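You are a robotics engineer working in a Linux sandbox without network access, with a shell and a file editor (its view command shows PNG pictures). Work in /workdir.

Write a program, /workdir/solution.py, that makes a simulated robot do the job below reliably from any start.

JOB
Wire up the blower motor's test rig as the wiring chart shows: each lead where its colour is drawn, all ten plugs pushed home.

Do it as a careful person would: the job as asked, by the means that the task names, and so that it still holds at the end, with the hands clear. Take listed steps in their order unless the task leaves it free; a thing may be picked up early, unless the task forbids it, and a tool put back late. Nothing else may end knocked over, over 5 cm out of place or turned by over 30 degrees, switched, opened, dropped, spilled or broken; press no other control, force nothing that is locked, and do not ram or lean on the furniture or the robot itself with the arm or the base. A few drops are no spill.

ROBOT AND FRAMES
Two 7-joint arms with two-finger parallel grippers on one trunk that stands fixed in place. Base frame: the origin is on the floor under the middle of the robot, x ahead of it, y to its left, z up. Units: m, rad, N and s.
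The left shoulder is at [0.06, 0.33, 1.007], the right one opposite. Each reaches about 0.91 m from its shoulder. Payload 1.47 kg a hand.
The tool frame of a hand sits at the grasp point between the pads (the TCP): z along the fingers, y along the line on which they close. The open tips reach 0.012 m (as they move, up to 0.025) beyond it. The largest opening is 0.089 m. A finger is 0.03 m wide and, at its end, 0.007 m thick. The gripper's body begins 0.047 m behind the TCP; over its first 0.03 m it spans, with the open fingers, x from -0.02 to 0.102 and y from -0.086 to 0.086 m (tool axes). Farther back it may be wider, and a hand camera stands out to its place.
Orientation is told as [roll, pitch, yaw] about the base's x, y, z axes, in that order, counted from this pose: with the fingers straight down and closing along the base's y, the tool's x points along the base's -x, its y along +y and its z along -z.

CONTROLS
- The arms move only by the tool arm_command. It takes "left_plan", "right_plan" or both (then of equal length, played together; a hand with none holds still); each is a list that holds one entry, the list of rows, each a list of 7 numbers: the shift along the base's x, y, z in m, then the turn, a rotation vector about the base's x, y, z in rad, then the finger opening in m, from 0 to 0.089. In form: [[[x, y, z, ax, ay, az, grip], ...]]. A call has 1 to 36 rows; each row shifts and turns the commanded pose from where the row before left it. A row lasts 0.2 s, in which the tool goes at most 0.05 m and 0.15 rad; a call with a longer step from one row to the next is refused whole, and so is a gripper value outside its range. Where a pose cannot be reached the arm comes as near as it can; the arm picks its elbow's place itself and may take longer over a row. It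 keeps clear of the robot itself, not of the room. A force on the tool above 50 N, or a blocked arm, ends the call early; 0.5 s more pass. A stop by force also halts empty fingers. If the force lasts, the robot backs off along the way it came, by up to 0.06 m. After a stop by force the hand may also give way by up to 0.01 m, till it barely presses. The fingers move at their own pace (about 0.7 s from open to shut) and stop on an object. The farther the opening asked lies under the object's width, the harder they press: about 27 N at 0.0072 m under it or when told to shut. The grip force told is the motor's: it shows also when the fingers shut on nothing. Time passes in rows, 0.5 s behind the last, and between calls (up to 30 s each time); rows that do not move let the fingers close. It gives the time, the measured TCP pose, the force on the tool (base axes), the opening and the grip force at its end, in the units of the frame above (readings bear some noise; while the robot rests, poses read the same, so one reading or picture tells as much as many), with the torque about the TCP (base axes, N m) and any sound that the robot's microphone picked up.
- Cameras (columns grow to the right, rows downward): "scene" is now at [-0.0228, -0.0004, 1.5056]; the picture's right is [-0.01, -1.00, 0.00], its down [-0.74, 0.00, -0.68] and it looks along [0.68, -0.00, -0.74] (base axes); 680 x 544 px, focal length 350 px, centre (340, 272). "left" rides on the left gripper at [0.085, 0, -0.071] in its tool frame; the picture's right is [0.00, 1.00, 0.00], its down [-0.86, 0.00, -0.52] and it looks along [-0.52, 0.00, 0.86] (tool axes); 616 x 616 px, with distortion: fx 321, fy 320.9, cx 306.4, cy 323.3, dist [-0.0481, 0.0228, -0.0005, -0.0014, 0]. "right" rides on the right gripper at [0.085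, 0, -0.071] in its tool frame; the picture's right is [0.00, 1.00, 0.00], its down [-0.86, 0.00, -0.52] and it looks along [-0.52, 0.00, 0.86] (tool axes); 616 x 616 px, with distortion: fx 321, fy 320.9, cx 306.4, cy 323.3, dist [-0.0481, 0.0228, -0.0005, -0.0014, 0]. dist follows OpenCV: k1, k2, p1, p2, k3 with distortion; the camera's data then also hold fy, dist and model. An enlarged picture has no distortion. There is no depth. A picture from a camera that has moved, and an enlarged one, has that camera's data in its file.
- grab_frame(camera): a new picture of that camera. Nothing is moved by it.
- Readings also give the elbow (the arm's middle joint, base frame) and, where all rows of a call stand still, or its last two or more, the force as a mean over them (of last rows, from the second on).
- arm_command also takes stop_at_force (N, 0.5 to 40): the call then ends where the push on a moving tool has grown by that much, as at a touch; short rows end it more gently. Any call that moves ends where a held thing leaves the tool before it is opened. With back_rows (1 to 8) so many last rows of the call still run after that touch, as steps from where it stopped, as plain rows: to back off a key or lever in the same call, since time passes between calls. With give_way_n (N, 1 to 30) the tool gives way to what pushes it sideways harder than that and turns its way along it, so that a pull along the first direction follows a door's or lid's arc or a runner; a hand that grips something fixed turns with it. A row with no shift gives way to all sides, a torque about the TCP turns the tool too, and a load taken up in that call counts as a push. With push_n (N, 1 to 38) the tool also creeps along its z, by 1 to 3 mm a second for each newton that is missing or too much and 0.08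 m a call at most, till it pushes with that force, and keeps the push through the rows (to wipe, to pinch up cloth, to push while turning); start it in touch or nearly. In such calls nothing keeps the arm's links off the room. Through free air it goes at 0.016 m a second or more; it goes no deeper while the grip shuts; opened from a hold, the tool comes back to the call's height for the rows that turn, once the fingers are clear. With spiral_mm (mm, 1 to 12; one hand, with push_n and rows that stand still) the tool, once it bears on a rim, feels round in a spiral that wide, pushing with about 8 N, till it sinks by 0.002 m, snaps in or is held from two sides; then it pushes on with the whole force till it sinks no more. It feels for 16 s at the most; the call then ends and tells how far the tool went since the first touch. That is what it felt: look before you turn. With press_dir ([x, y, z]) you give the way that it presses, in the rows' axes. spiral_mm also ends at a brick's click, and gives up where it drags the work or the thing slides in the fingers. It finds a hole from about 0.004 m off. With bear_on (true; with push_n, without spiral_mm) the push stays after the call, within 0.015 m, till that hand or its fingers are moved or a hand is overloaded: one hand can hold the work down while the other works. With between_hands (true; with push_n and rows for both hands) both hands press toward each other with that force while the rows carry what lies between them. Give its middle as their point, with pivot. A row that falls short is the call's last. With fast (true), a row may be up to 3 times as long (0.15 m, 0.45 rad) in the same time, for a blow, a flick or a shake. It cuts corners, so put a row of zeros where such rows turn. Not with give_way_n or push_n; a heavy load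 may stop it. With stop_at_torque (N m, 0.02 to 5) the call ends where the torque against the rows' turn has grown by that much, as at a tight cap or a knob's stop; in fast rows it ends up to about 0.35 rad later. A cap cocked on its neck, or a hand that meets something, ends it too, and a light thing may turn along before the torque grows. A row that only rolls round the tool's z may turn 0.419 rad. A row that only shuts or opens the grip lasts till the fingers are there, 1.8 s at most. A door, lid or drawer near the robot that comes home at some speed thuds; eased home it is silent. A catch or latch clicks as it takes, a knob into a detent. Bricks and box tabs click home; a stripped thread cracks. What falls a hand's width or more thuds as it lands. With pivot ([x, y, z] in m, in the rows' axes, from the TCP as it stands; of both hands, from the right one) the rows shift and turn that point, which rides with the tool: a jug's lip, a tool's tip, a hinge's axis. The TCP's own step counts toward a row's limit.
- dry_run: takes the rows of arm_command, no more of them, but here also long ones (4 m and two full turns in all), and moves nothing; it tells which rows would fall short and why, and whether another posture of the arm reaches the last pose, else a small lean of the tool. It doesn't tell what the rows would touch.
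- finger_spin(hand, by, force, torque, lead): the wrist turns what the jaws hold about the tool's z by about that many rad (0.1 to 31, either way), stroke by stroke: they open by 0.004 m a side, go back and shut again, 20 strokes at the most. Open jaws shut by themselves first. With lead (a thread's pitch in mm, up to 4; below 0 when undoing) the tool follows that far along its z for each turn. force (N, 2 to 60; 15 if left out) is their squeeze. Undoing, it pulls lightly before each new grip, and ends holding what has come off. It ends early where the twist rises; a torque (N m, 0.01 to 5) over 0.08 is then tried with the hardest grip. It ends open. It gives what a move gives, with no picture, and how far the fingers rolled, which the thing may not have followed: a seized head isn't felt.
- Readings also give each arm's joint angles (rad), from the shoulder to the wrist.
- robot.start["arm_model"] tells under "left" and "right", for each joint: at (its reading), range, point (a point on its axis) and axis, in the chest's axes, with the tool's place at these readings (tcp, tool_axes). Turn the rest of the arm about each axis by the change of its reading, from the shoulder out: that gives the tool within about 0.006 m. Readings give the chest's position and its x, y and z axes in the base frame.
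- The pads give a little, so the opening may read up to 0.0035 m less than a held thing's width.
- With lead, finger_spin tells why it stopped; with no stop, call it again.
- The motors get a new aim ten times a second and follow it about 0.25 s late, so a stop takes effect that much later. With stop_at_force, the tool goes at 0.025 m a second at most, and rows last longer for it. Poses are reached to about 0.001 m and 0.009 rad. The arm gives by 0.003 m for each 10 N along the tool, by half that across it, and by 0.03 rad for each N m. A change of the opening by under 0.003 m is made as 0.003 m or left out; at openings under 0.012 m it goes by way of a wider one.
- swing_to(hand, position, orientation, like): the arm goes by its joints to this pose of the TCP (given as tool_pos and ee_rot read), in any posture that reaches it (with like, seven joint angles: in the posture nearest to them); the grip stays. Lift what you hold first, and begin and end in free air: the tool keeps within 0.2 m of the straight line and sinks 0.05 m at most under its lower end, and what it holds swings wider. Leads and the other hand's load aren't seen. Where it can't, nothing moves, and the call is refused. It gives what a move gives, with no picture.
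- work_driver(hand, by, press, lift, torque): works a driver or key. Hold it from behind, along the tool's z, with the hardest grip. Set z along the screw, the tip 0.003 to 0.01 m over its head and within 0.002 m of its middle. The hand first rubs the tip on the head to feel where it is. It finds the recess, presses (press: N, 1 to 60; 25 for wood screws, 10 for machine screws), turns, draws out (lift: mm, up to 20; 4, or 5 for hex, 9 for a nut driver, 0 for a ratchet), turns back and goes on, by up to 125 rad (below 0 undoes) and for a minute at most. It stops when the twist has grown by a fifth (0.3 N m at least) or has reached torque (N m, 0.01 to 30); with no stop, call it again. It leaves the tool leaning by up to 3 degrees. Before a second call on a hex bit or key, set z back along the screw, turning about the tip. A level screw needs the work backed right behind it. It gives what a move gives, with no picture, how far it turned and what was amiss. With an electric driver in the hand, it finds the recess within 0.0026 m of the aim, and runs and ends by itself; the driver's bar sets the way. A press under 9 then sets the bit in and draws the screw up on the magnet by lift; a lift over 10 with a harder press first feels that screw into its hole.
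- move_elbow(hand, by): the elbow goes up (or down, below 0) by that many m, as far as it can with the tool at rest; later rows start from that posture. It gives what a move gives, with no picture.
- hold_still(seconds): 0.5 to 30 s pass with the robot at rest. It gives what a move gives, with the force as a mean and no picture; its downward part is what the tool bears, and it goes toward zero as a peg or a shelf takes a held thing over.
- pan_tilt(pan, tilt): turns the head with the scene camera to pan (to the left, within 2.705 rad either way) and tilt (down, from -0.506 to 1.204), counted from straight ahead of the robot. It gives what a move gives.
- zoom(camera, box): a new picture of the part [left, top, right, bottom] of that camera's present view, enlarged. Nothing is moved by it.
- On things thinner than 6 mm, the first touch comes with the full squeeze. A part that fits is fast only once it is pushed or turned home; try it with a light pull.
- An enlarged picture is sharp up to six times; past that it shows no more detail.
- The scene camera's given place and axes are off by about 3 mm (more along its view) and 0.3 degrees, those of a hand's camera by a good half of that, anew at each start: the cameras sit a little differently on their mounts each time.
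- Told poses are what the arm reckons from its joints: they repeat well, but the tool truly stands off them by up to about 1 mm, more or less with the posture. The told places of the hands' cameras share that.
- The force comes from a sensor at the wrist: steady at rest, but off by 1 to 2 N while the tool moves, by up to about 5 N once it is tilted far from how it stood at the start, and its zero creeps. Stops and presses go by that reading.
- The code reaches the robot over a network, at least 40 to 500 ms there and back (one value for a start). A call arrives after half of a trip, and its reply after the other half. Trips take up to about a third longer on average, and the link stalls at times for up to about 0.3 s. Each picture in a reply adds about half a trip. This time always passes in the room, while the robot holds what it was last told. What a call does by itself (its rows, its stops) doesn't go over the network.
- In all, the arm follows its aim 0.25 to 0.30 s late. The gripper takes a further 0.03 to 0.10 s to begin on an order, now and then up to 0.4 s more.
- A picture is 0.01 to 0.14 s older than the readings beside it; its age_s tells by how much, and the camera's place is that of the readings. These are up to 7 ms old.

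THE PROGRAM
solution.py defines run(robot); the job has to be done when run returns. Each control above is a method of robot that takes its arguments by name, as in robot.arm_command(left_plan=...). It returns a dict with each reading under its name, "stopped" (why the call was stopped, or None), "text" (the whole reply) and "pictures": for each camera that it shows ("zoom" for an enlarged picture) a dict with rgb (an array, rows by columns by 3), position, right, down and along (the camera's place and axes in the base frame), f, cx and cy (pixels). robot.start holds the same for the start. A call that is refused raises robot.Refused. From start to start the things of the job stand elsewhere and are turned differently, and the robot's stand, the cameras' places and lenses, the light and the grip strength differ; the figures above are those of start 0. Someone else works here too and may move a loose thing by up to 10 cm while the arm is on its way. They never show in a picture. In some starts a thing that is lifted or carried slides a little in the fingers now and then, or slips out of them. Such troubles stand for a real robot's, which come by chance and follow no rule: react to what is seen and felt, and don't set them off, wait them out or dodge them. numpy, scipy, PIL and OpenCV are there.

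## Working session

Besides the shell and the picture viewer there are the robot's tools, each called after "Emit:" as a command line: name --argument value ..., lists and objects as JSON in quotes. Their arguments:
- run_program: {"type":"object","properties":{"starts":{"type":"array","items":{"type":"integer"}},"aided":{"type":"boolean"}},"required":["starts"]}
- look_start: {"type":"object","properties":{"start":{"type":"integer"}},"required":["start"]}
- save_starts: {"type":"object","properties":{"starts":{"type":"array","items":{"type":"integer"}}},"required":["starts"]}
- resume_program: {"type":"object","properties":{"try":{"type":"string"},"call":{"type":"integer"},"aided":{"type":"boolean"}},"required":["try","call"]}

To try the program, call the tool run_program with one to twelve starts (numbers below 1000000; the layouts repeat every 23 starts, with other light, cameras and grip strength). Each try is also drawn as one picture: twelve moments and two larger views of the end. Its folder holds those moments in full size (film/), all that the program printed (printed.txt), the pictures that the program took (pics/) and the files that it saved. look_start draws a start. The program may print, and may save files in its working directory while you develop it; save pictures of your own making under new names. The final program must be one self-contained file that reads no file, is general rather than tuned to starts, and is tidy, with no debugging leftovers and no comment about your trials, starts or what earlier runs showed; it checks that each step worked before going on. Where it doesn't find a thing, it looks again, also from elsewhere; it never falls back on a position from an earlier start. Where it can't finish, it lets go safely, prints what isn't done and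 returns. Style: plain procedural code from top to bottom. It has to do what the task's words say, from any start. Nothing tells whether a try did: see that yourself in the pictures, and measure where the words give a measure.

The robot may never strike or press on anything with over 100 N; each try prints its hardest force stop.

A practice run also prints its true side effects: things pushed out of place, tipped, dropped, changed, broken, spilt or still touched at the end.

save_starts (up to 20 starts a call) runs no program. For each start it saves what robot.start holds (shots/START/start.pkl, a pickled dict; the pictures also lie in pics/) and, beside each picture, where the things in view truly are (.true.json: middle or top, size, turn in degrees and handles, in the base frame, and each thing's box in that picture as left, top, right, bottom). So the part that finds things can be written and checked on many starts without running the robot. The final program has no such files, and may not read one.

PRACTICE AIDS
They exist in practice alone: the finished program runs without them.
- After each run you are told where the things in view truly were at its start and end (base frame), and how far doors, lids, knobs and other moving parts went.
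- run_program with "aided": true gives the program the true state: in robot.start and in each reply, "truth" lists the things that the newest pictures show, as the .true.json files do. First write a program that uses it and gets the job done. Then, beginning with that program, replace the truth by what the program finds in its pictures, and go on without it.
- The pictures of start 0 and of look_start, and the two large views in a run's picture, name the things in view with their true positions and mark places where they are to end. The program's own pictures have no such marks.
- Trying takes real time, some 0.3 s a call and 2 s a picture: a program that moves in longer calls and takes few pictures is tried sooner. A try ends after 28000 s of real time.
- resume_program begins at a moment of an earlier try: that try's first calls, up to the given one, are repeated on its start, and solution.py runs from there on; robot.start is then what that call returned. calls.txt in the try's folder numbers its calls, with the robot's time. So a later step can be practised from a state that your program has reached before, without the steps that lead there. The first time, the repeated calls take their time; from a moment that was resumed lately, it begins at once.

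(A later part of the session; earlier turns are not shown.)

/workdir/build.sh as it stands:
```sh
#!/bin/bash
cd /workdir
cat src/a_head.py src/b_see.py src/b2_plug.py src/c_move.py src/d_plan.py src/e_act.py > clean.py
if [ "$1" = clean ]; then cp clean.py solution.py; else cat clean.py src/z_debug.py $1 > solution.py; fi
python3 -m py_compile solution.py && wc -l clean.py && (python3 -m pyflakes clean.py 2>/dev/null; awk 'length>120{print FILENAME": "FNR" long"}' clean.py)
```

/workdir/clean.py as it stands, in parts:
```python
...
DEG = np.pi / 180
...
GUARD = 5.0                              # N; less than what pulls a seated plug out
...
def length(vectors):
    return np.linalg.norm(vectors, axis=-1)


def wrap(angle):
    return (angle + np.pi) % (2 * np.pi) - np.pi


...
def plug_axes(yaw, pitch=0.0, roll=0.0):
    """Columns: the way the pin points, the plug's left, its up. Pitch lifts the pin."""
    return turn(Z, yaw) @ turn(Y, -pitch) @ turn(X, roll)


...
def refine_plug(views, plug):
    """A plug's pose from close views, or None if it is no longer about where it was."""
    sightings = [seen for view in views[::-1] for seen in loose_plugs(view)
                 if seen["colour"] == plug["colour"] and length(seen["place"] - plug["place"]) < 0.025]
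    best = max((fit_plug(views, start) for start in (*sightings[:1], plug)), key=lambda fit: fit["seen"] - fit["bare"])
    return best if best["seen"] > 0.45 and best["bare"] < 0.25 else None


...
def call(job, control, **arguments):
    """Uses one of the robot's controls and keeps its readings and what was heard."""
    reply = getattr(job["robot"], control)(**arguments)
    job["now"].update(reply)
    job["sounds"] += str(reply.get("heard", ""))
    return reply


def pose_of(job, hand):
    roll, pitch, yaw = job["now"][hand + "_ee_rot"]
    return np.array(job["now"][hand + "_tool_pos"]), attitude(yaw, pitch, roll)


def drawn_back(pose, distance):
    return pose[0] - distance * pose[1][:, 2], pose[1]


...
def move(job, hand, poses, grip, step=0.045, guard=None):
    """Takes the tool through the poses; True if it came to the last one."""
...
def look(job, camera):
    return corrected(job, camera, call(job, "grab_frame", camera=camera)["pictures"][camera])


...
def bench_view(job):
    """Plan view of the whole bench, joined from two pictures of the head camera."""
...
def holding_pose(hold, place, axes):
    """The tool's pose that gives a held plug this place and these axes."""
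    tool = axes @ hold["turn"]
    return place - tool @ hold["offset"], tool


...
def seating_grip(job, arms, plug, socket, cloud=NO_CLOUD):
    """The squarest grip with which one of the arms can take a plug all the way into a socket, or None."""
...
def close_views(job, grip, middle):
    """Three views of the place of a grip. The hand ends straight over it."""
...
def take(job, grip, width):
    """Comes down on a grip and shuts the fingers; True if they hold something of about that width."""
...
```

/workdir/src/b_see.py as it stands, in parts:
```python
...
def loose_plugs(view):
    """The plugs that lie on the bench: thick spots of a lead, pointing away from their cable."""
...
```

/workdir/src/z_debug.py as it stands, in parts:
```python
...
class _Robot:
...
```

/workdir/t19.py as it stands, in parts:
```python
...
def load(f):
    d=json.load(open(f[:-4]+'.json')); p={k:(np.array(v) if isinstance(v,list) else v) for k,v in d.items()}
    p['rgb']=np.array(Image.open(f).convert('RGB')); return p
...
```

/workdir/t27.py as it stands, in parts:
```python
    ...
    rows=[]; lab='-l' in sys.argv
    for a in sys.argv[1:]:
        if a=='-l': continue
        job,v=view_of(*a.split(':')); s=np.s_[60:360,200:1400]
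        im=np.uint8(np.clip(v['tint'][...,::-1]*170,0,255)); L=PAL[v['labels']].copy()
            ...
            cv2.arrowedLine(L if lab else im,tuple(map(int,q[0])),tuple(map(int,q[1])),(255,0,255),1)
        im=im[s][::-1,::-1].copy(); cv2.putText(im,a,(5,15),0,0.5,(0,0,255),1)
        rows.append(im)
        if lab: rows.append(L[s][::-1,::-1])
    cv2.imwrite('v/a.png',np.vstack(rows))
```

View /workdir/v/a.png

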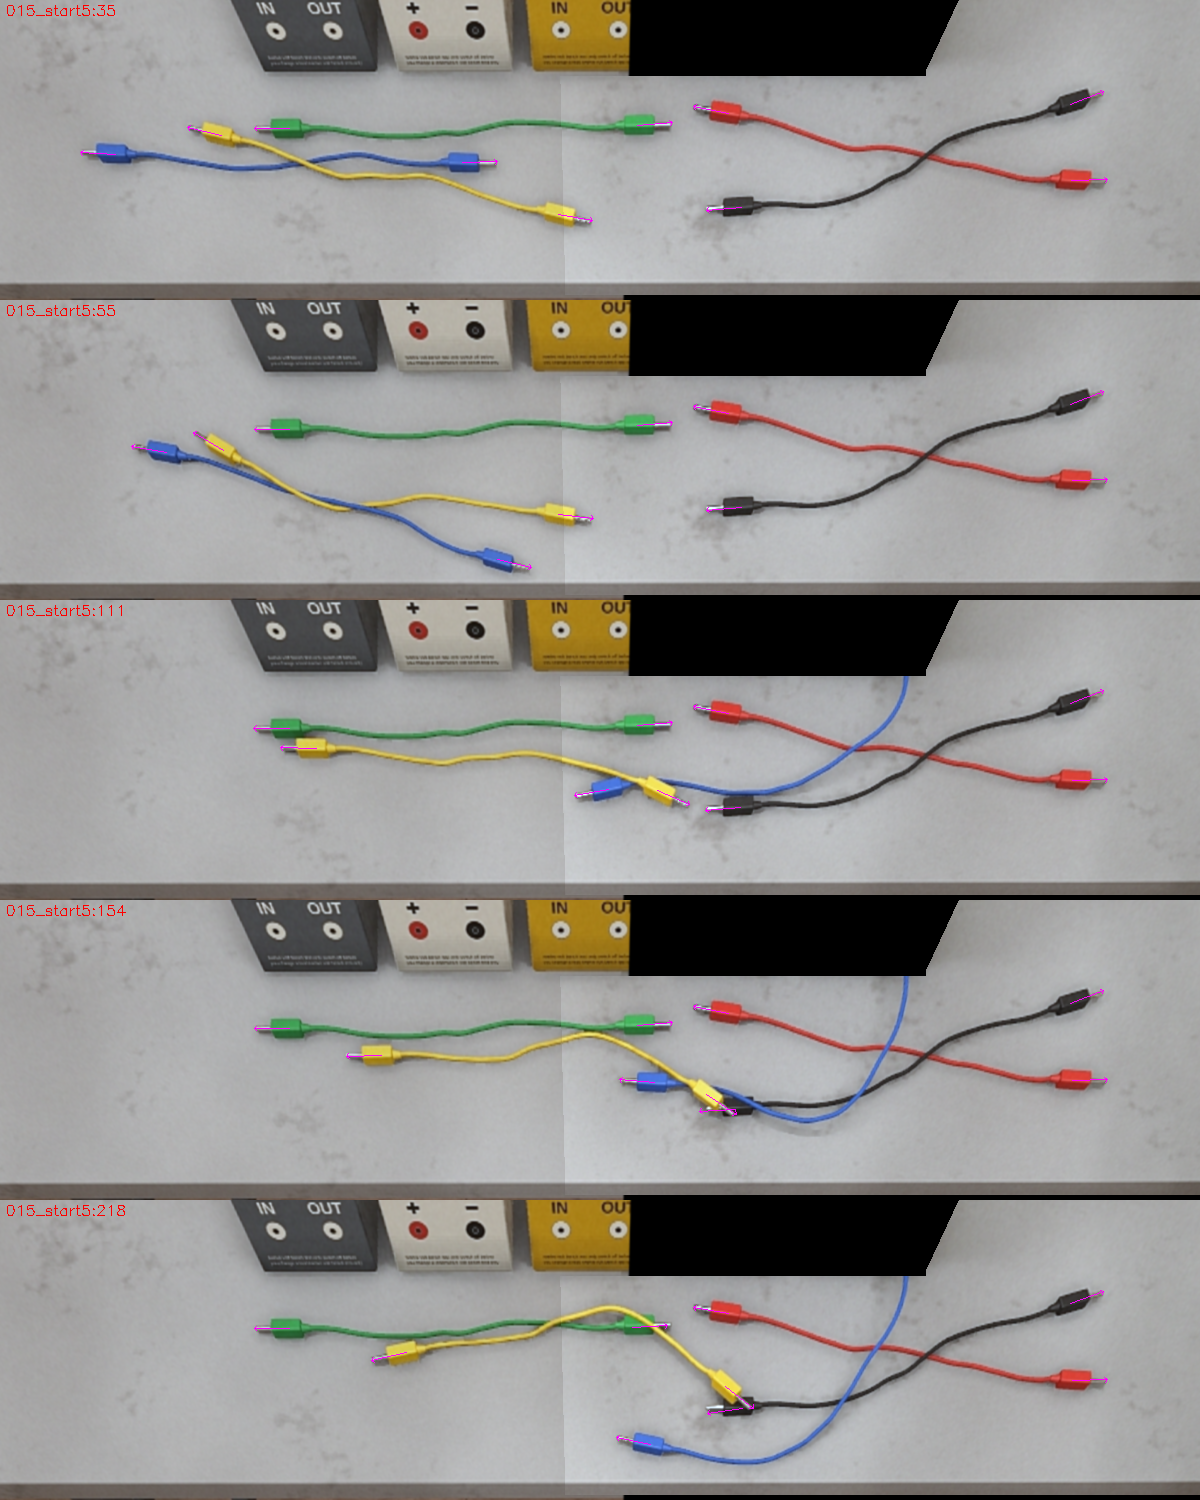

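```bash
cd /workdir && grep -vE "^\[.*\]       f |hold|swing|take True" runs/015_start5/log.txt | awk '/c310\]/{p=1} p' | head -42 | cut -c1-170; python3 t27.py 015_start5:275 015_start5:310 015_start5:331 015_start5:369 015_start5:399
```

```text
[ 510.3 c310] == find red 
      red [559.5  25.  726.2] yaw -97 pitch 0 ERR [-2.3  0.7  0.2] 5 0 -> 2
[ 510.3 c310] seating_grip 2 left in [560.9  35.9 748.4] rpy [  0.  -10.  -97.4] op 20 fl 1 off [-6.9 23.8] roll -0 dry 0
[ 510.3 c310] approach ('plug', array([559.5,  25. , 726.2]))
[ 523.5 c317] refined red [560.1  23.4 726.2] yaw -101 pitch 0 seen 0.95 bare 0.05 ERR [-1.7 -0.9  0.2] 1 0
[ 523.5 c317] seating_grip 2 None dry 0
[ 523.5 c318] shifting_grip 0 left in [558.5  15.5 746.2] rpy [   0.     0.  -101.4] op 20 fl 1 off [ 8. 20.] roll 0 dry 0
[ 523.5 c319] shift to [573.6  90.4 747.2] dry 0
[ 540.9 c327] EVENT shift
[ 549.1 c331] == find red 
      red [570.6  94.6 726.2] yaw -54 pitch 0 ERR [-3.9  0.3  0.2] 4 0 -> 2
[ 549.1 c332] seating_grip 2 left out [564.1 103.4 748.4] rpy [  0.  -10.  -53.8] op 20 fl 1 off [-6.9 23.8] roll -0 dry 0
[ 549.1 c332] approach ('plug', array([570.6,  94.6, 726.2]))
[ 556.9 c338] refined red [574.1  91.5 726.2] yaw -58 pitch 0 seen 0.99 bare 0.00 ERR [-0.4 -2.7  0.2] 0 0
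[ 556.9 c339] seating_grip 2 left out [568.3 100.8 748.4] rpy [  0.  -10.  -57.7] op 20 fl 1 off [-6.9 23.8] roll -0 dry 0
[ 592.1 c363]    ! arm_command  snap (array([665.5, 172.1, 787.5]), [-12.3, -0.6, -0.6], 0.0119)
[ 593.0 c364] feed home
[ 595.4 c366] EVENT red2
[ 598.6 c369] == find green 
      green [629.6 -37.2 726.2] yaw -85 pitch 0 ERR [-3.3  1.3  0.2] 4 0 -> 8 
      green [625.8 302.5 726.2] yaw 91 pitch 0 ERR [-4.3 -9.   0.2] 0 0 -> 5
[ 598.6 c370] seating_grip 8 right out [625.2 -26.2 750.5] rpy [  8.1  -9.9 -86.4] op 20 fl 1 off [-6.9 26.2] roll 0 dry 0
[ 598.6 c370] approach ('plug', array([629.6, -37.2, 726.2]))
[ 606.2 c376] refined green [633.9 -36.9 726.2] yaw -89 pitch 0 seen 1.00 bare 0.00 ERR [1.  1.6 0.2] -0 0
[ 606.2 c376] seating_grip 8 None dry 0
[ 606.2 c376] shifting_grip 0 None dry 0
[ 606.2 c376] shifting_grip 45 None dry 0
[ 606.2 c376] shifting_grip 60 None dry 0
[ 606.2 c376] EVENT look
[ 610.7 c379] == find green 
      green [629.6 -37.3 726.2] yaw -85 pitch 0 ERR [-3.3  1.2  0.2] 4 0 -> 8 
      green [626.  302.4 726.2] yaw 91 pitch 0 ERR [-4.1 -9.1  0.2] -0 0 -> 5
[ 610.7 c379] seating_grip 8 None dry 0
[ 610.7 c380] shifting_grip 0 left out [625.3 -34.7 748.8] rpy [-10.    0.   95.2] op 20 fl 1 off [ 3.  22.9] roll 0 dry 0
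[ 610.7 c380] approach ('plug', array([629.6, -37.3, 726.2]))
[ 617.1 c386] refined green [633.3 -38.  726.2] yaw -89 pitch 0 seen 0.99 bare 0.01 ERR [0.4 0.5 0.2] 0 0
[ 617.1 c386] seating_grip 8 None dry 0
[ 617.1 c387] shifting_grip 0 left out [628.8 -19.1 748.8] rpy [-10.    0.   91.5] op 20 fl 1 off [19.  22.9] roll 0 dry 0
[ 617.1 c388] shift to [554.1 -49.1 749.8] dry 0
[ 633.9 c396] EVENT shift
[ 637.8 c399] == find green 
      green [556.4 -67.4 726.2] yaw -88 pitch 0 ERR [-1.8  1.1  0.1] 3 1 -> 8 
```

View /workdir/v/a.png

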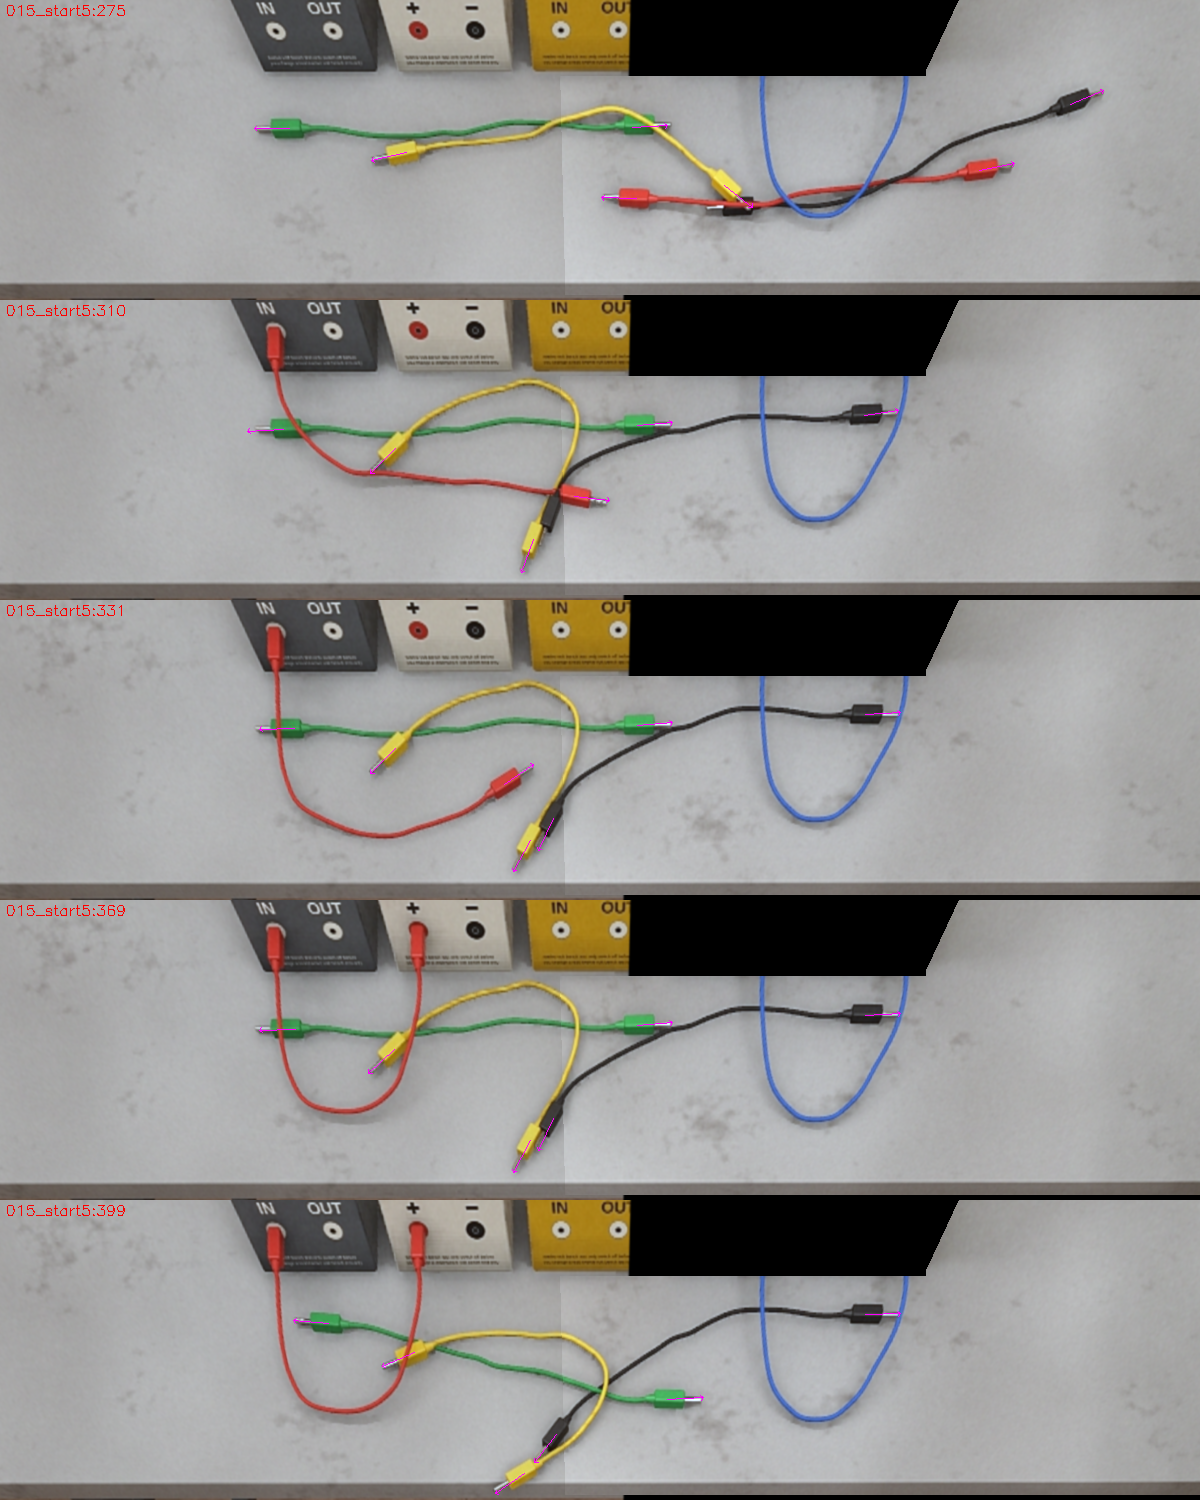

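```bash
cd /workdir && python3 - <<'E'
s=open('t27.py').read()
s=s.replace("rows.append(im)\n","rows.append(im if lab else cv2.resize(im,(800,200),interpolation=cv2.INTER_AREA))\n")
s=s.replace("    cv2.imwrite('v/a.png',np.vstack(rows))","""    if not lab:
        if len(rows)%2: rows.append(rows[0]*0)
        rows=[np.hstack(rows[i:i+2]) for i in range(0,len(rows),2)]
    cv2.imwrite('v/a.png',np.vstack(rows))""")
s=s.replace("for a in sys.argv[1:]:\n        if a=='-l': continue\n","for a in [b.split(':')[0]+':'+c for b in sys.argv[1:] if b!='-l' for c in b.split(':')[1].split(',')]:\n")
s=s.replace("cv2.putText(im,a,(5,15),0,0.5,(0,0,255),1)","cv2.putText(im,a,(5,22),0,0.8,(0,0,255),2)")
open('t27.py','w').write(s)
E
cat > t28.sh <<'E'
#!/bin/bash
# compact list: find call, colour, events until next find
awk '/== find/{match($0,/c[0-9]+\]/); printf "\n%s %s:", substr($0,RSTART+1,RLENGTH-2), $NF} /EVENT/{printf " %s",$NF}' runs/$1/log.txt | tr '\n' '|'; echo
E
chmod +x t28.sh; ./t28.sh 015_start22 | cut -c1-900; ./t28.sh 015_start4
```

```text
|35 blue: shift|55 blue: blu9|90 blue: shift|110 blue: blu7|147 red: shift|167 red: red0|203 red: shift|225 red: shift|246 red: shift|268 red: shift|289 red: shift|311 red: red2|351 green: gre5|389 green: gre8FAIL|413 green: gre8FAIL|438 green: gre8FAIL|462 green: gre8FAIL|486 green: gre8FAIL|511 green: gre8FAIL|536 green: shiftFAIL|559 green: shift|579 green: gre8FAIL|603 green: shiftFAIL|626 green: gre8FAIL|650 green: shiftFAIL|671 green: shift|691 yellow: look|701 yellow: notake shiftFAIL|719 yellow: NOWAY|721 black: bla6|758 black: bla3 check7|814 green: gre8FAIL|838 green: gre8FAIL|862 green: gre8FAIL|886 green: cable9FAIL|907 green: cable9FAIL|928 green: NOWAY|930 yellow: look|940 yellow: look|950 yellow: NOWAY check7|974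 green: gre8FAIL|998 green: gre8FAIL|1024 green: gre8FAIL|1048 green: shiftFAIL|1069 green: shiftFAIL|1090 green: gre8FAIL|1114 green: cable9FAIL|1135 green: cable
|35 blue: blu9|71 blue: blu7|109 red: look|119 red: look|129 red: shift|149 red: look|159 red: look|169 red: look|180 red: red2|217 red: notake red0FAIL|234 red: red0|272 green: shift|292 green: cable4|312 green: shift|332 green: shift|352 green: shift|372 green: gre5|413 green: shift|433 green: shift|453 green: gre8|490 yellow: look|500 yellow: notake shiftFAIL|517 yellow: yel1|552 yellow: look|562 yellow: look|572 yellow: cable22|593 yellow: NOWAY|595 black: look|606 black: cable4FAIL|629 black: shift|649 black: bla3|684 black: shift|704 black: bla6 check9|763 yellow: NOWAY check9|788 yellow: NOWAY check9
```

```bash
cd /workdir && python3 t27.py 015_start22:35,55,90,110,147,167,203,246,289,311,351,389,536,579,691,758
```

```text
(no output)
```

View /workdir/v/a.png

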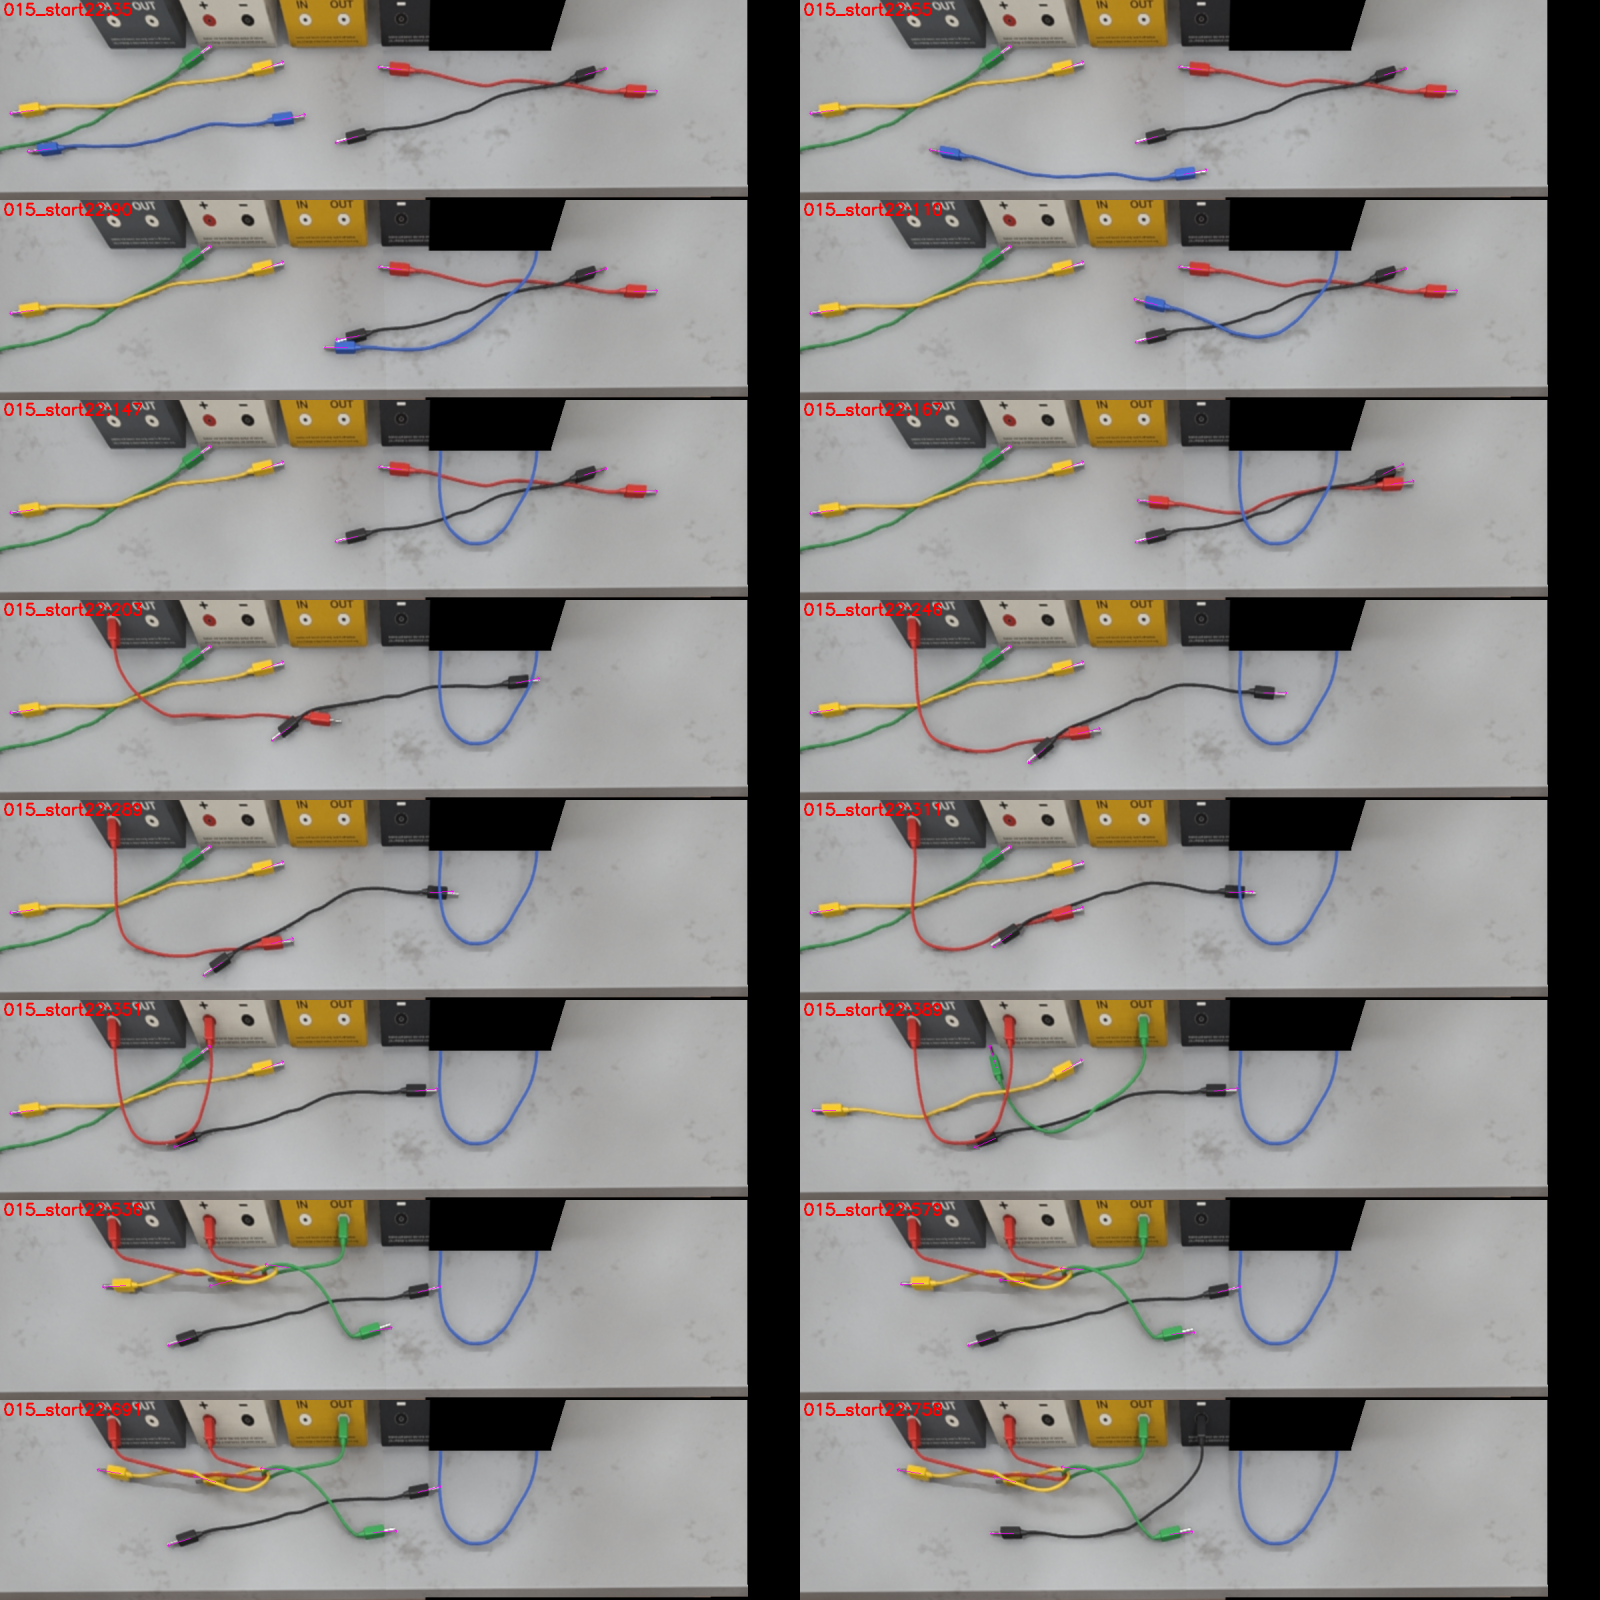

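```bash
cd /workdir && grep -vE "^\[.*\]       f |swing" runs/015_start22/log.txt | awk '/c389\]/{p=1} p' | head -16 | cut -c1-200;  grep -vE "^\[.*\]       f |swing|hold|take True|approach" runs/015_start22/log.txt | awk '/c203\]/{p=1} p' | head -24 | cut -c1-170
```

```text
[ 638.2 c389] == find green 
      green [653.4 302.9 726.2] yaw 17 pitch 0 ERR [ -5.7 -10.    0.2] 52 0 -> 8
[ 638.2 c390] seating_grip 8 left out [641.5 302.9 750.6] rpy [-8.1 -9.9 18.3] op 20 fl 1 off [-6.9 26.3] roll -10 dry 0
[ 638.2 c390] approach ('plug', array([653.4, 302.9, 726.2]))
[ 643.8 c396] refined green [658.7 303.7 726.3] yaw 15 pitch 0 seen 1.00 bare 0.00 ERR [-0.3 -9.2  0.3] 50 0
[ 643.8 c397] seating_grip 8 left out [647.2 304.9 751. ] rpy [-8.1 -9.9  6.7] op 25 fl 1 off [-6.8 26.3] roll -10 dry 0
[ 651.4 c401] take True gap 0.0124
[ 653.0 c403] hold [-8.   0.  27.2] pitch -0.4 -> None  true off [-19.8   8.8  27.7] pitch 1
[ 657.0 c405] hold [-8.   0.  27.2] pitch 0.1 -> [-9.9 -0.7 28.6] pitch 2.5  true off [-9.5  6.9 26.9] pitch 2
[ 668.9 c406]    ! arm_command row 7 (left hand): the force on the tool changed by  None (array([612.2,  37.1, 815.8]), [0.0, 2.5, -0.2], 0.0124)
[ 668.9 c406]    move short left at [612.2  37.1 815.8] aim [ 619.8 -130.4  816.8] [-0.492, 1.459, 1.571, 1.667, -1.567, 1.391, -1.847]
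[ 676.7 c410]    move short left at [581.8  45.1 820.3] aim [585.3  46.8 824.3] [-0.569, 1.443, 1.587, 1.801, -1.557, 1.396, -1.787]
[ 676.7 c410] EVENT gre8FAIL
[ 680.5 c411]    ! arm_command  thud (array([340.3, 579.8, 980.3]), [0.1, 0.1, -0.2], 0.024)
[ 680.5 c413] == find green 
      green [551.8  70.8 726.2] yaw -80 pitch 0 ERR [-3.7 -3.9 -1.8] -14 0 -> 8
[ 318.2 c203] == find red 
      red [576.2 116.7 726.2] yaw -123 pitch 0 ERR [-3.8 -6.8  0.2] -26 0 -> 2 GUESS
[ 318.2 c203] seating_grip 2 left in [582.2 125.8 748.5] rpy [   0.  -10. -123.] op 20 fl 1 off [-6.9 23.9] roll -0 dry 0
[ 329.7 c210] refined red [577.4 123.1 726.3] yaw -97 pitch 0 seen 0.96 bare 0.04 ERR [-2.7 -0.3  0.3] 0 0
[ 329.7 c210] seating_grip 2 None dry 0
[ 329.7 c211] shifting_grip 0 left in [567.6 107.2 750.3] rpy [ 18.    0.  -96.9] op 20 fl 1 off [17.  25.3] roll 0 dry 0
[ 329.7 c212] shift to [490.3 166.  751.3] dry 0
[ 347.3 c219]    ! arm_command row 1 (left hand): the force on the tool changed by  None (array([490.3, 165.6, 751.6]), [-1.5, -0.5, 0.2], 0.0124)
[ 347.3 c219]    move short left at [490.3 165.6 751.6] aim [490.3 166.  751.3] [1.677, 0.826, -1.129, 2.375, 1.456, 0.501, 1.002]
[ 349.4 c221] EVENT shift
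[ 359.3 c225] == find red 
      red [493.7 181.5 726.2] yaw -84 pitch 0 ERR [-4.2 -2.   0.2] 5 0 -> 2
[ 359.3 c225] seating_grip 2 left in [492.5 192.4 748.5] rpy [  0.  -10.  -84.2] op 20 fl 1 off [-6.9 23.9] roll -0 dry 0
[ 370.4 c232] refined red [495.8 182.4 726.3] yaw -89 pitch 0 seen 0.98 bare 0.02 ERR [-2.1 -1.1  0.3] 0 0
[ 370.4 c232] seating_grip 2 None dry 0
[ 370.4 c233] shifting_grip 0 left in [492.1 165.3 748.9] rpy [ 10.    0.  -88.8] op 20 fl 1 off [17.  22.9] roll 0 dry 0
[ 370.4 c234] shift to [554.5 165.4 749.9] dry 0
[ 387.5 c242] EVENT shift
[ 395.9 c246] == find red 
      red [555.4 182.  726.2] yaw -77 pitch 0 ERR [-3.7 -1.5  0.2] 7 0 -> 2
[ 395.9 c247] seating_grip 2 left in [552.9 192.6 748.5] rpy [  0. -10. -77.] op 20 fl 1 off [-6.9 23.9] roll -0 dry 1
[ 408.2 c254] refined red [557.4 182.  726.3] yaw -83 pitch 0 seen 0.99 bare 0.01 ERR [-1.8 -1.5  0.3] 1 0
[ 408.2 c254] seating_grip 2 None dry 0
[ 408.2 c255] shifting_grip 0 left in [555.3 166.1 749.8] rpy [  10.     0.  -103.2] op 30 fl 1 off [16.  22.8] roll 0 dry 0
```

```bash
cd /workdir && cp -r src src_v015 && grep -c "left the tool" runs/01[2-5]_*/log.txt | tr '\n' ' '; cat src/x_post.py | head -12; cat > src/x_hang.py <<'E'

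def run(robot):
    job = _pk.load(open('/workdir/runs/015_start5/job_0035.pkl', 'rb')); job.pop('view')
    job['robot'] = _Robot(robot); job['now'] = dict(job['now'], **robot.start); _J['job'] = job
    job['scene'] = look(job, 'scene')
    view = bench_view(job); hand = 'left'; rig = job['rig'][hand]
    plug = max((p for p in loose_plugs(view) if p['colour'] == 'yellow'), key=lambda p: p['place'][1])
    grip = seating_grip(job, [(hand, 'elbow out')], plug, 1)
    views = close_views(job, grip, plug['place']); plug = refine_plug(views, plug)
    grip = seating_grip(job, [(hand, 'elbow out')], plug, 1)
    print(take(job, grip, 0.012)); hold = grip['hold']
    def tell(tag):
        look(job, 'scene'); p, R = pose_of(job, hand); me = p + R @ hold['offset']
        T = sorted([t for t in job['now']['truth'] if t['name'] == 'yellow plug'], key=lambda t: -length(np.array(t['centre']) - me))
        t = T[0] if T else None
        print(tag, f"t{job['now']['clock']:.0f}", 'held', np.round(me*1e3), t and ('other', np.round(np.array(t['centre'])*1e3), round(wrap((t['yaw']+90)*DEG)/DEG), round(t['tilt']-90)), 'F', job['now'][hand+'_contact_force'])
    def at(x, y, h, yaw=0, pitch=0, roll=0): return holding_pose(hold, np.array([x, y, rig['bench'] + h]), plug_axes(yaw*DEG, pitch*DEG, roll*DEG))
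    move(job, hand, [drawn_back(pose_of(job, hand), 0.06)], 0.0, guard=GUARD)
    move(job, hand, [at(0.60, 0.42, 0.25, 40, 15)], 0.0, guard=GUARD); tell('half')
    move(job, hand, [at(0.60, 0.45, 0.42, 0, 30)], 0.0, guard=GUARD); tell('up30')
    call(job, 'hold_still', seconds=1.3); tell('up30')
    for yaw, pitch, roll in ((0, 0, 0), (60, 0, 0), (60, 30, 0), (0, 45, 0), (0, 30, 30), (0, 30, 0)):
        move(job, hand, [at(0.60, 0.45, 0.42, yaw, pitch, roll)], 0.0); call(job, 'hold_still', seconds=2); tell(f'y{yaw} p{pitch} r{roll}')
    for by, radius in ((0.50, 0.31), (0.47, 0.28), (0.53, 0.31)):
        move(job, hand, [at(0.59, by, 0.42, 0, 30)], 0.0, step=0.012); call(job, 'hold_still', seconds=1); tell('over')
        move(job, hand, [at(0.59, by, 0.345, 0, 30)], 0.0, step=0.01); tell('touch')
        end = by - 0.253
        for a in (0.33, 0.66, 1.0):
            ang = a * np.arcsin(min(end / radius, 0.97)); h = 0.07 + (0.345 - 0.07) * np.cos(a * np.pi / 2)
            move(job, hand, [at(0.59, by - end * np.sin(a * np.pi / 2), h, 0, 30 * (1 - a))], 0.0, step=0.012); tell(f'  a{a}')
        move(job, hand, [at(0.655, 0.253, 0.045)], 0.0, step=0.012); tell('  end')
        move(job, hand, [at(0.60, 0.3, 0.15, 0, 10), at(0.59, 0.45, 0.42, 0, 30)], 0.0, step=0.02)
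    move(job, hand, [at(0.59, 0.5, 0.345, 0, 30), at(0.59, 0.3, 0.05)], 0.0, step=0.012)
E
./build.sh src/x_hang.py
```

```text
runs/012_start0/log.txt:0 runs/012_start1/log.txt:0 runs/012_start22/log.txt:1 runs/014_start0/log.txt:1 runs/014_start1/log.txt:0 runs/014_start15/log.txt:0 runs/014_start22/log.txt:0 runs/014_start4/log.txt:0 runs/014_start5/log.txt:0 runs/015_start0/log.txt:0 runs/015_start15/log.txt:0 runs/015_start2/log.txt:1 runs/015_start22/log.txt:0 runs/015_start4/log.txt:0 runs/015_start5/log.txt:0 
def run(robot):
    job={"robot":robot,"now":dict(robot.start),"sounds":""}
    def show(t,h,r=None):
        n=job['now']; print(t,n['clock'],n[h+'_tool_pos'],n[h+'_ee_rot'],n[h+'_joint angles'],n[h+'_elbow'],r)
    def swing(h,p,yaw,like):
        try: r=call(job,'swing_to',hand=h,position=[p[0],SIDE[h]*p[1],p[2]],orientation=[0,0,SIDE[h]*yaw],like=like); show('swing',h,r['stopped'])
        except robot.Refused as e: print('refused',e)
    OUT=([0.34,0.58,0.98],0.6,[-2.15,1.38,2.12,2.22,-1.07,1.87,-2.35])
    IN=([0.50,0.36,0.98],-1.0,[0.96,0.94,-1.35,2.07,1.03,1.34,1.3])
    for h in HANDS: swing(h,*OUT)
    look=call(job,'grab_frame',camera='scene')
1203 clean.py
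```

Emit:
resume_program --try "015_start5" --call 33 --aided true

```text
start 5: the program ran to its end; ended at 188 s after 84 calls; force stops 0; side effects: rig yellow lead a is still touched; picture: runs/016_start5/film.png
truly, at the start (base frame, m): green test lead middle [0.631, 0.136, 0.723]; green plug middle [0.63, 0.32, 0.726], turned 0.0 degrees; green plug middle [0.633, -0.047, 0.726], turned -180.0 degrees; red test lead middle [0.608, -0.296, 0.723]; red plug middle [0.646, -0.116, 0.726], turned -10.0 degrees; red plug middle [0.576, -0.477, 0.726], turned 176.0 degrees; blue test lead middle [0.599, 0.31, 0.723]; blue plug middle [0.606, 0.493, 0.726], turned -2.0 degrees; blue plug middle [0.595, 0.127, 0.726], turned 178.0 degrees; black test lead middle [0.594, -0.303, 0.724]; black plug middle [0.551, -0.128, 0.726], turned 3.0 degrees; black plug middle [0.656, -0.475, 0.726], turned -163.0 degrees; yellow test lead middle [0.583, 0.21, 0.724]; yellow plug middle [0.625, 0.387, 0.726], turned -14.0 degrees; yellow plug middle [0.541, 0.031, 0.726], turned 166.0 degrees
truly, at the end (base frame, m): green test lead middle [0.631, 0.136, 0.723]; green plug middle [0.63, 0.32, 0.726], turned 0.0 degrees; green plug middle [0.633, -0.047, 0.726], turned -180.0 degrees; red test lead middle [0.608, -0.296, 0.723]; red plug middle [0.646, -0.116, 0.726], turned -10.0 degrees; red plug middle [0.576, -0.477, 0.726], turned 176.0 degrees; blue test lead middle [0.599, 0.31, 0.723]; blue plug middle [0.606, 0.493, 0.726], turned -2.0 degrees; blue plug middle [0.595, 0.127, 0.726], turned 178.0 degrees; black test lead middle [0.594, -0.303, 0.724]; black plug middle [0.551, -0.128, 0.726], turned 3.0 degrees; black plug middle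 [0.656, -0.475, 0.726], turned -163.0 degrees; yellow test lead middle [0.478, 0.361, 0.725]; yellow plug middle [0.598, 0.299, 0.768], turned -90.0 degrees; yellow plug middle [0.524, 0.483, 0.727], turned -50.0 degrees
44., 800.]), 177, -87) F [0.6, -0.5, -0.9]
y0 p0 r0 t89 held [ 599.  450. 1141.] ('other', array([531., 450., 823.]), 174, -86) F [0.1, 0.0, -0.2]
y60 p0 r0 t95 held [ 601.  450. 1140.] ('other', array([557., 398., 822.]), -128, -87) F [0.1, 0.0, -0.2]
y60 p30 r0 t99 held [ 600.  449. 1140.] ('other', array([567., 401., 800.]), -124, -89) F [1.0, -0.4, -0.7]
y0 p45 r0 t104 held [ 600.  450. 1140.] ('other', array([563., 447., 790.]), 177, -87) F [0.9, -0.8, -0.9]
y0 p30 r30 t108 held [ 600.  450. 1140.] ('other', array([552., 456., 800.]), -161, -87) F [1.1, -0.7, -1.0]
y0 p30 r0 t113 held [ 600.  450. 1140.] ('other', array([552., 456., 800.]), -161, -87) F [0.8, -0.5, -1.0]
over t116 held [ 589.  500. 1140.] ('other', array([542., 488., 799.]), 177, -85) F [0.5, -0.7, -1.0]
touch t118 held [ 590.  500. 1065.] ('other', array([528., 497., 741.]), 175, -61) F [0.6, -0.6, -0.6]
  a0.33 t121 held [ 590.  378. 1029.] ('other', array([532., 477., 735.]), 171, -35) F [0.6, -0.4, -0.4]
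  a0.66 t124 held [590. 288. 929.] ('other', array([531., 471., 726.]), 163, 0) F [0.1, -0.2, -0.1]
  a1.0 t128 held [590. 252. 791.] ('other', array([537., 475., 728.]), 52, 0) F [0.2, -0.2, -0.2]
  end t129 held [655. 253. 766.] ('other', array([541., 472., 726.]), 52, 0) F [0.3, -0.5, 0.0]
over t137 held [ 590.  470. 1140.] ('other', array([538., 478., 798.]), 176, -88) F [0.6, -0.5, -0.8]
touch t140 held [ 590.  470. 1065.] ('other', array([526., 474., 741.]), 177, -60) F [0.7, -0.5, -0.7]
  a0.33 t143 held [ 591.  362. 1029.] ('other', array([531., 456., 734.]), 165, -34) F [0.3, -0.5, -0.6]
  a0.66 t146 held [590. 285. 930.] ('other', array([530., 450., 726.]), 168, 0) F [0.3, -0.2, -0.2]
  a1.0 t149 held [590. 253. 790.] ('other', array([533., 452., 727.]), 51, 0) F [0.2, -0.3, -0.2]
  end t151 held [655. 252. 765.] ('other', array([537., 449., 726.]), 44, 0) F [-0.1, -0.3, -0.3]
over t160 held [ 590.  530. 1140.] ('other', array([539., 522., 799.]), 177, -86) F [0.5, -0.5, -0.7]
touch t162 held [ 591.  530. 1066.] ('other', array([527., 529., 741.]), 176, -60) F [0.5, -0.2, -0.6]
  a0.33 t165 held [ 590.  392. 1029.] ('other', array([533., 507., 735.]), 167, -37) F [0.6, -0.4, -0.1]
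  a0.66 t168 held [591. 291. 929.] ('other', array([533., 501., 727.]), 168, -5) F [0.1, -0.4, -0.1]
  a1.0 t172 held [590. 253. 790.] ('other', array([534., 505., 726.]), 82, 0) F [0.0, -0.4, -0.1]
  end t174 held [654. 253. 765.] ('other', array([543., 502., 726.]), 61, 0) F [0.0, -0.4, 0.0]
```

```bash
cd /workdir && head -5 runs/016_start5/printed.txt; python3 - <<'E'
import glob,cv2,numpy as np,os
fs=sorted(glob.glob('/workdir/runs/016_start5/pics/*scene.png'),key=lambda f:int(os.path.basename(f).split('_')[0])); print(len(fs))
sel=[fs[i] for i in (-21,-18,-17,-16,-15,-14,-13,-1)]
ims=[cv2.resize(cv2.imread(f)[90:420,0:330],(400,400),interpolation=cv2.INTER_CUBIC) for f in sel]
cv2.imwrite('/workdir/v/a.png',np.vstack([np.hstack(ims[:4]),np.hstack(ims[4:])]))
E
```

```text
True
half t76 held [601. 420. 971.] ('other', array([546., 192., 730.]), -107, -23) F [0.4, -0.7, -0.4]
up30 t83 held [ 600.  449. 1140.] ('other', array([541., 432., 801.]), 178, -85) F [0.5, -0.4, -0.6]
up30 t85 held [ 600.  449. 1140.] ('other', array([540., 444., 800.]), 177, -87) F [0.6, -0.5, -0.9]
y0 p0 r0 t89 held [ 599.  450. 1141.] ('other', array([531., 450., 823.]), 174, -86) F [0.1, 0.0, -0.2]
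28
```

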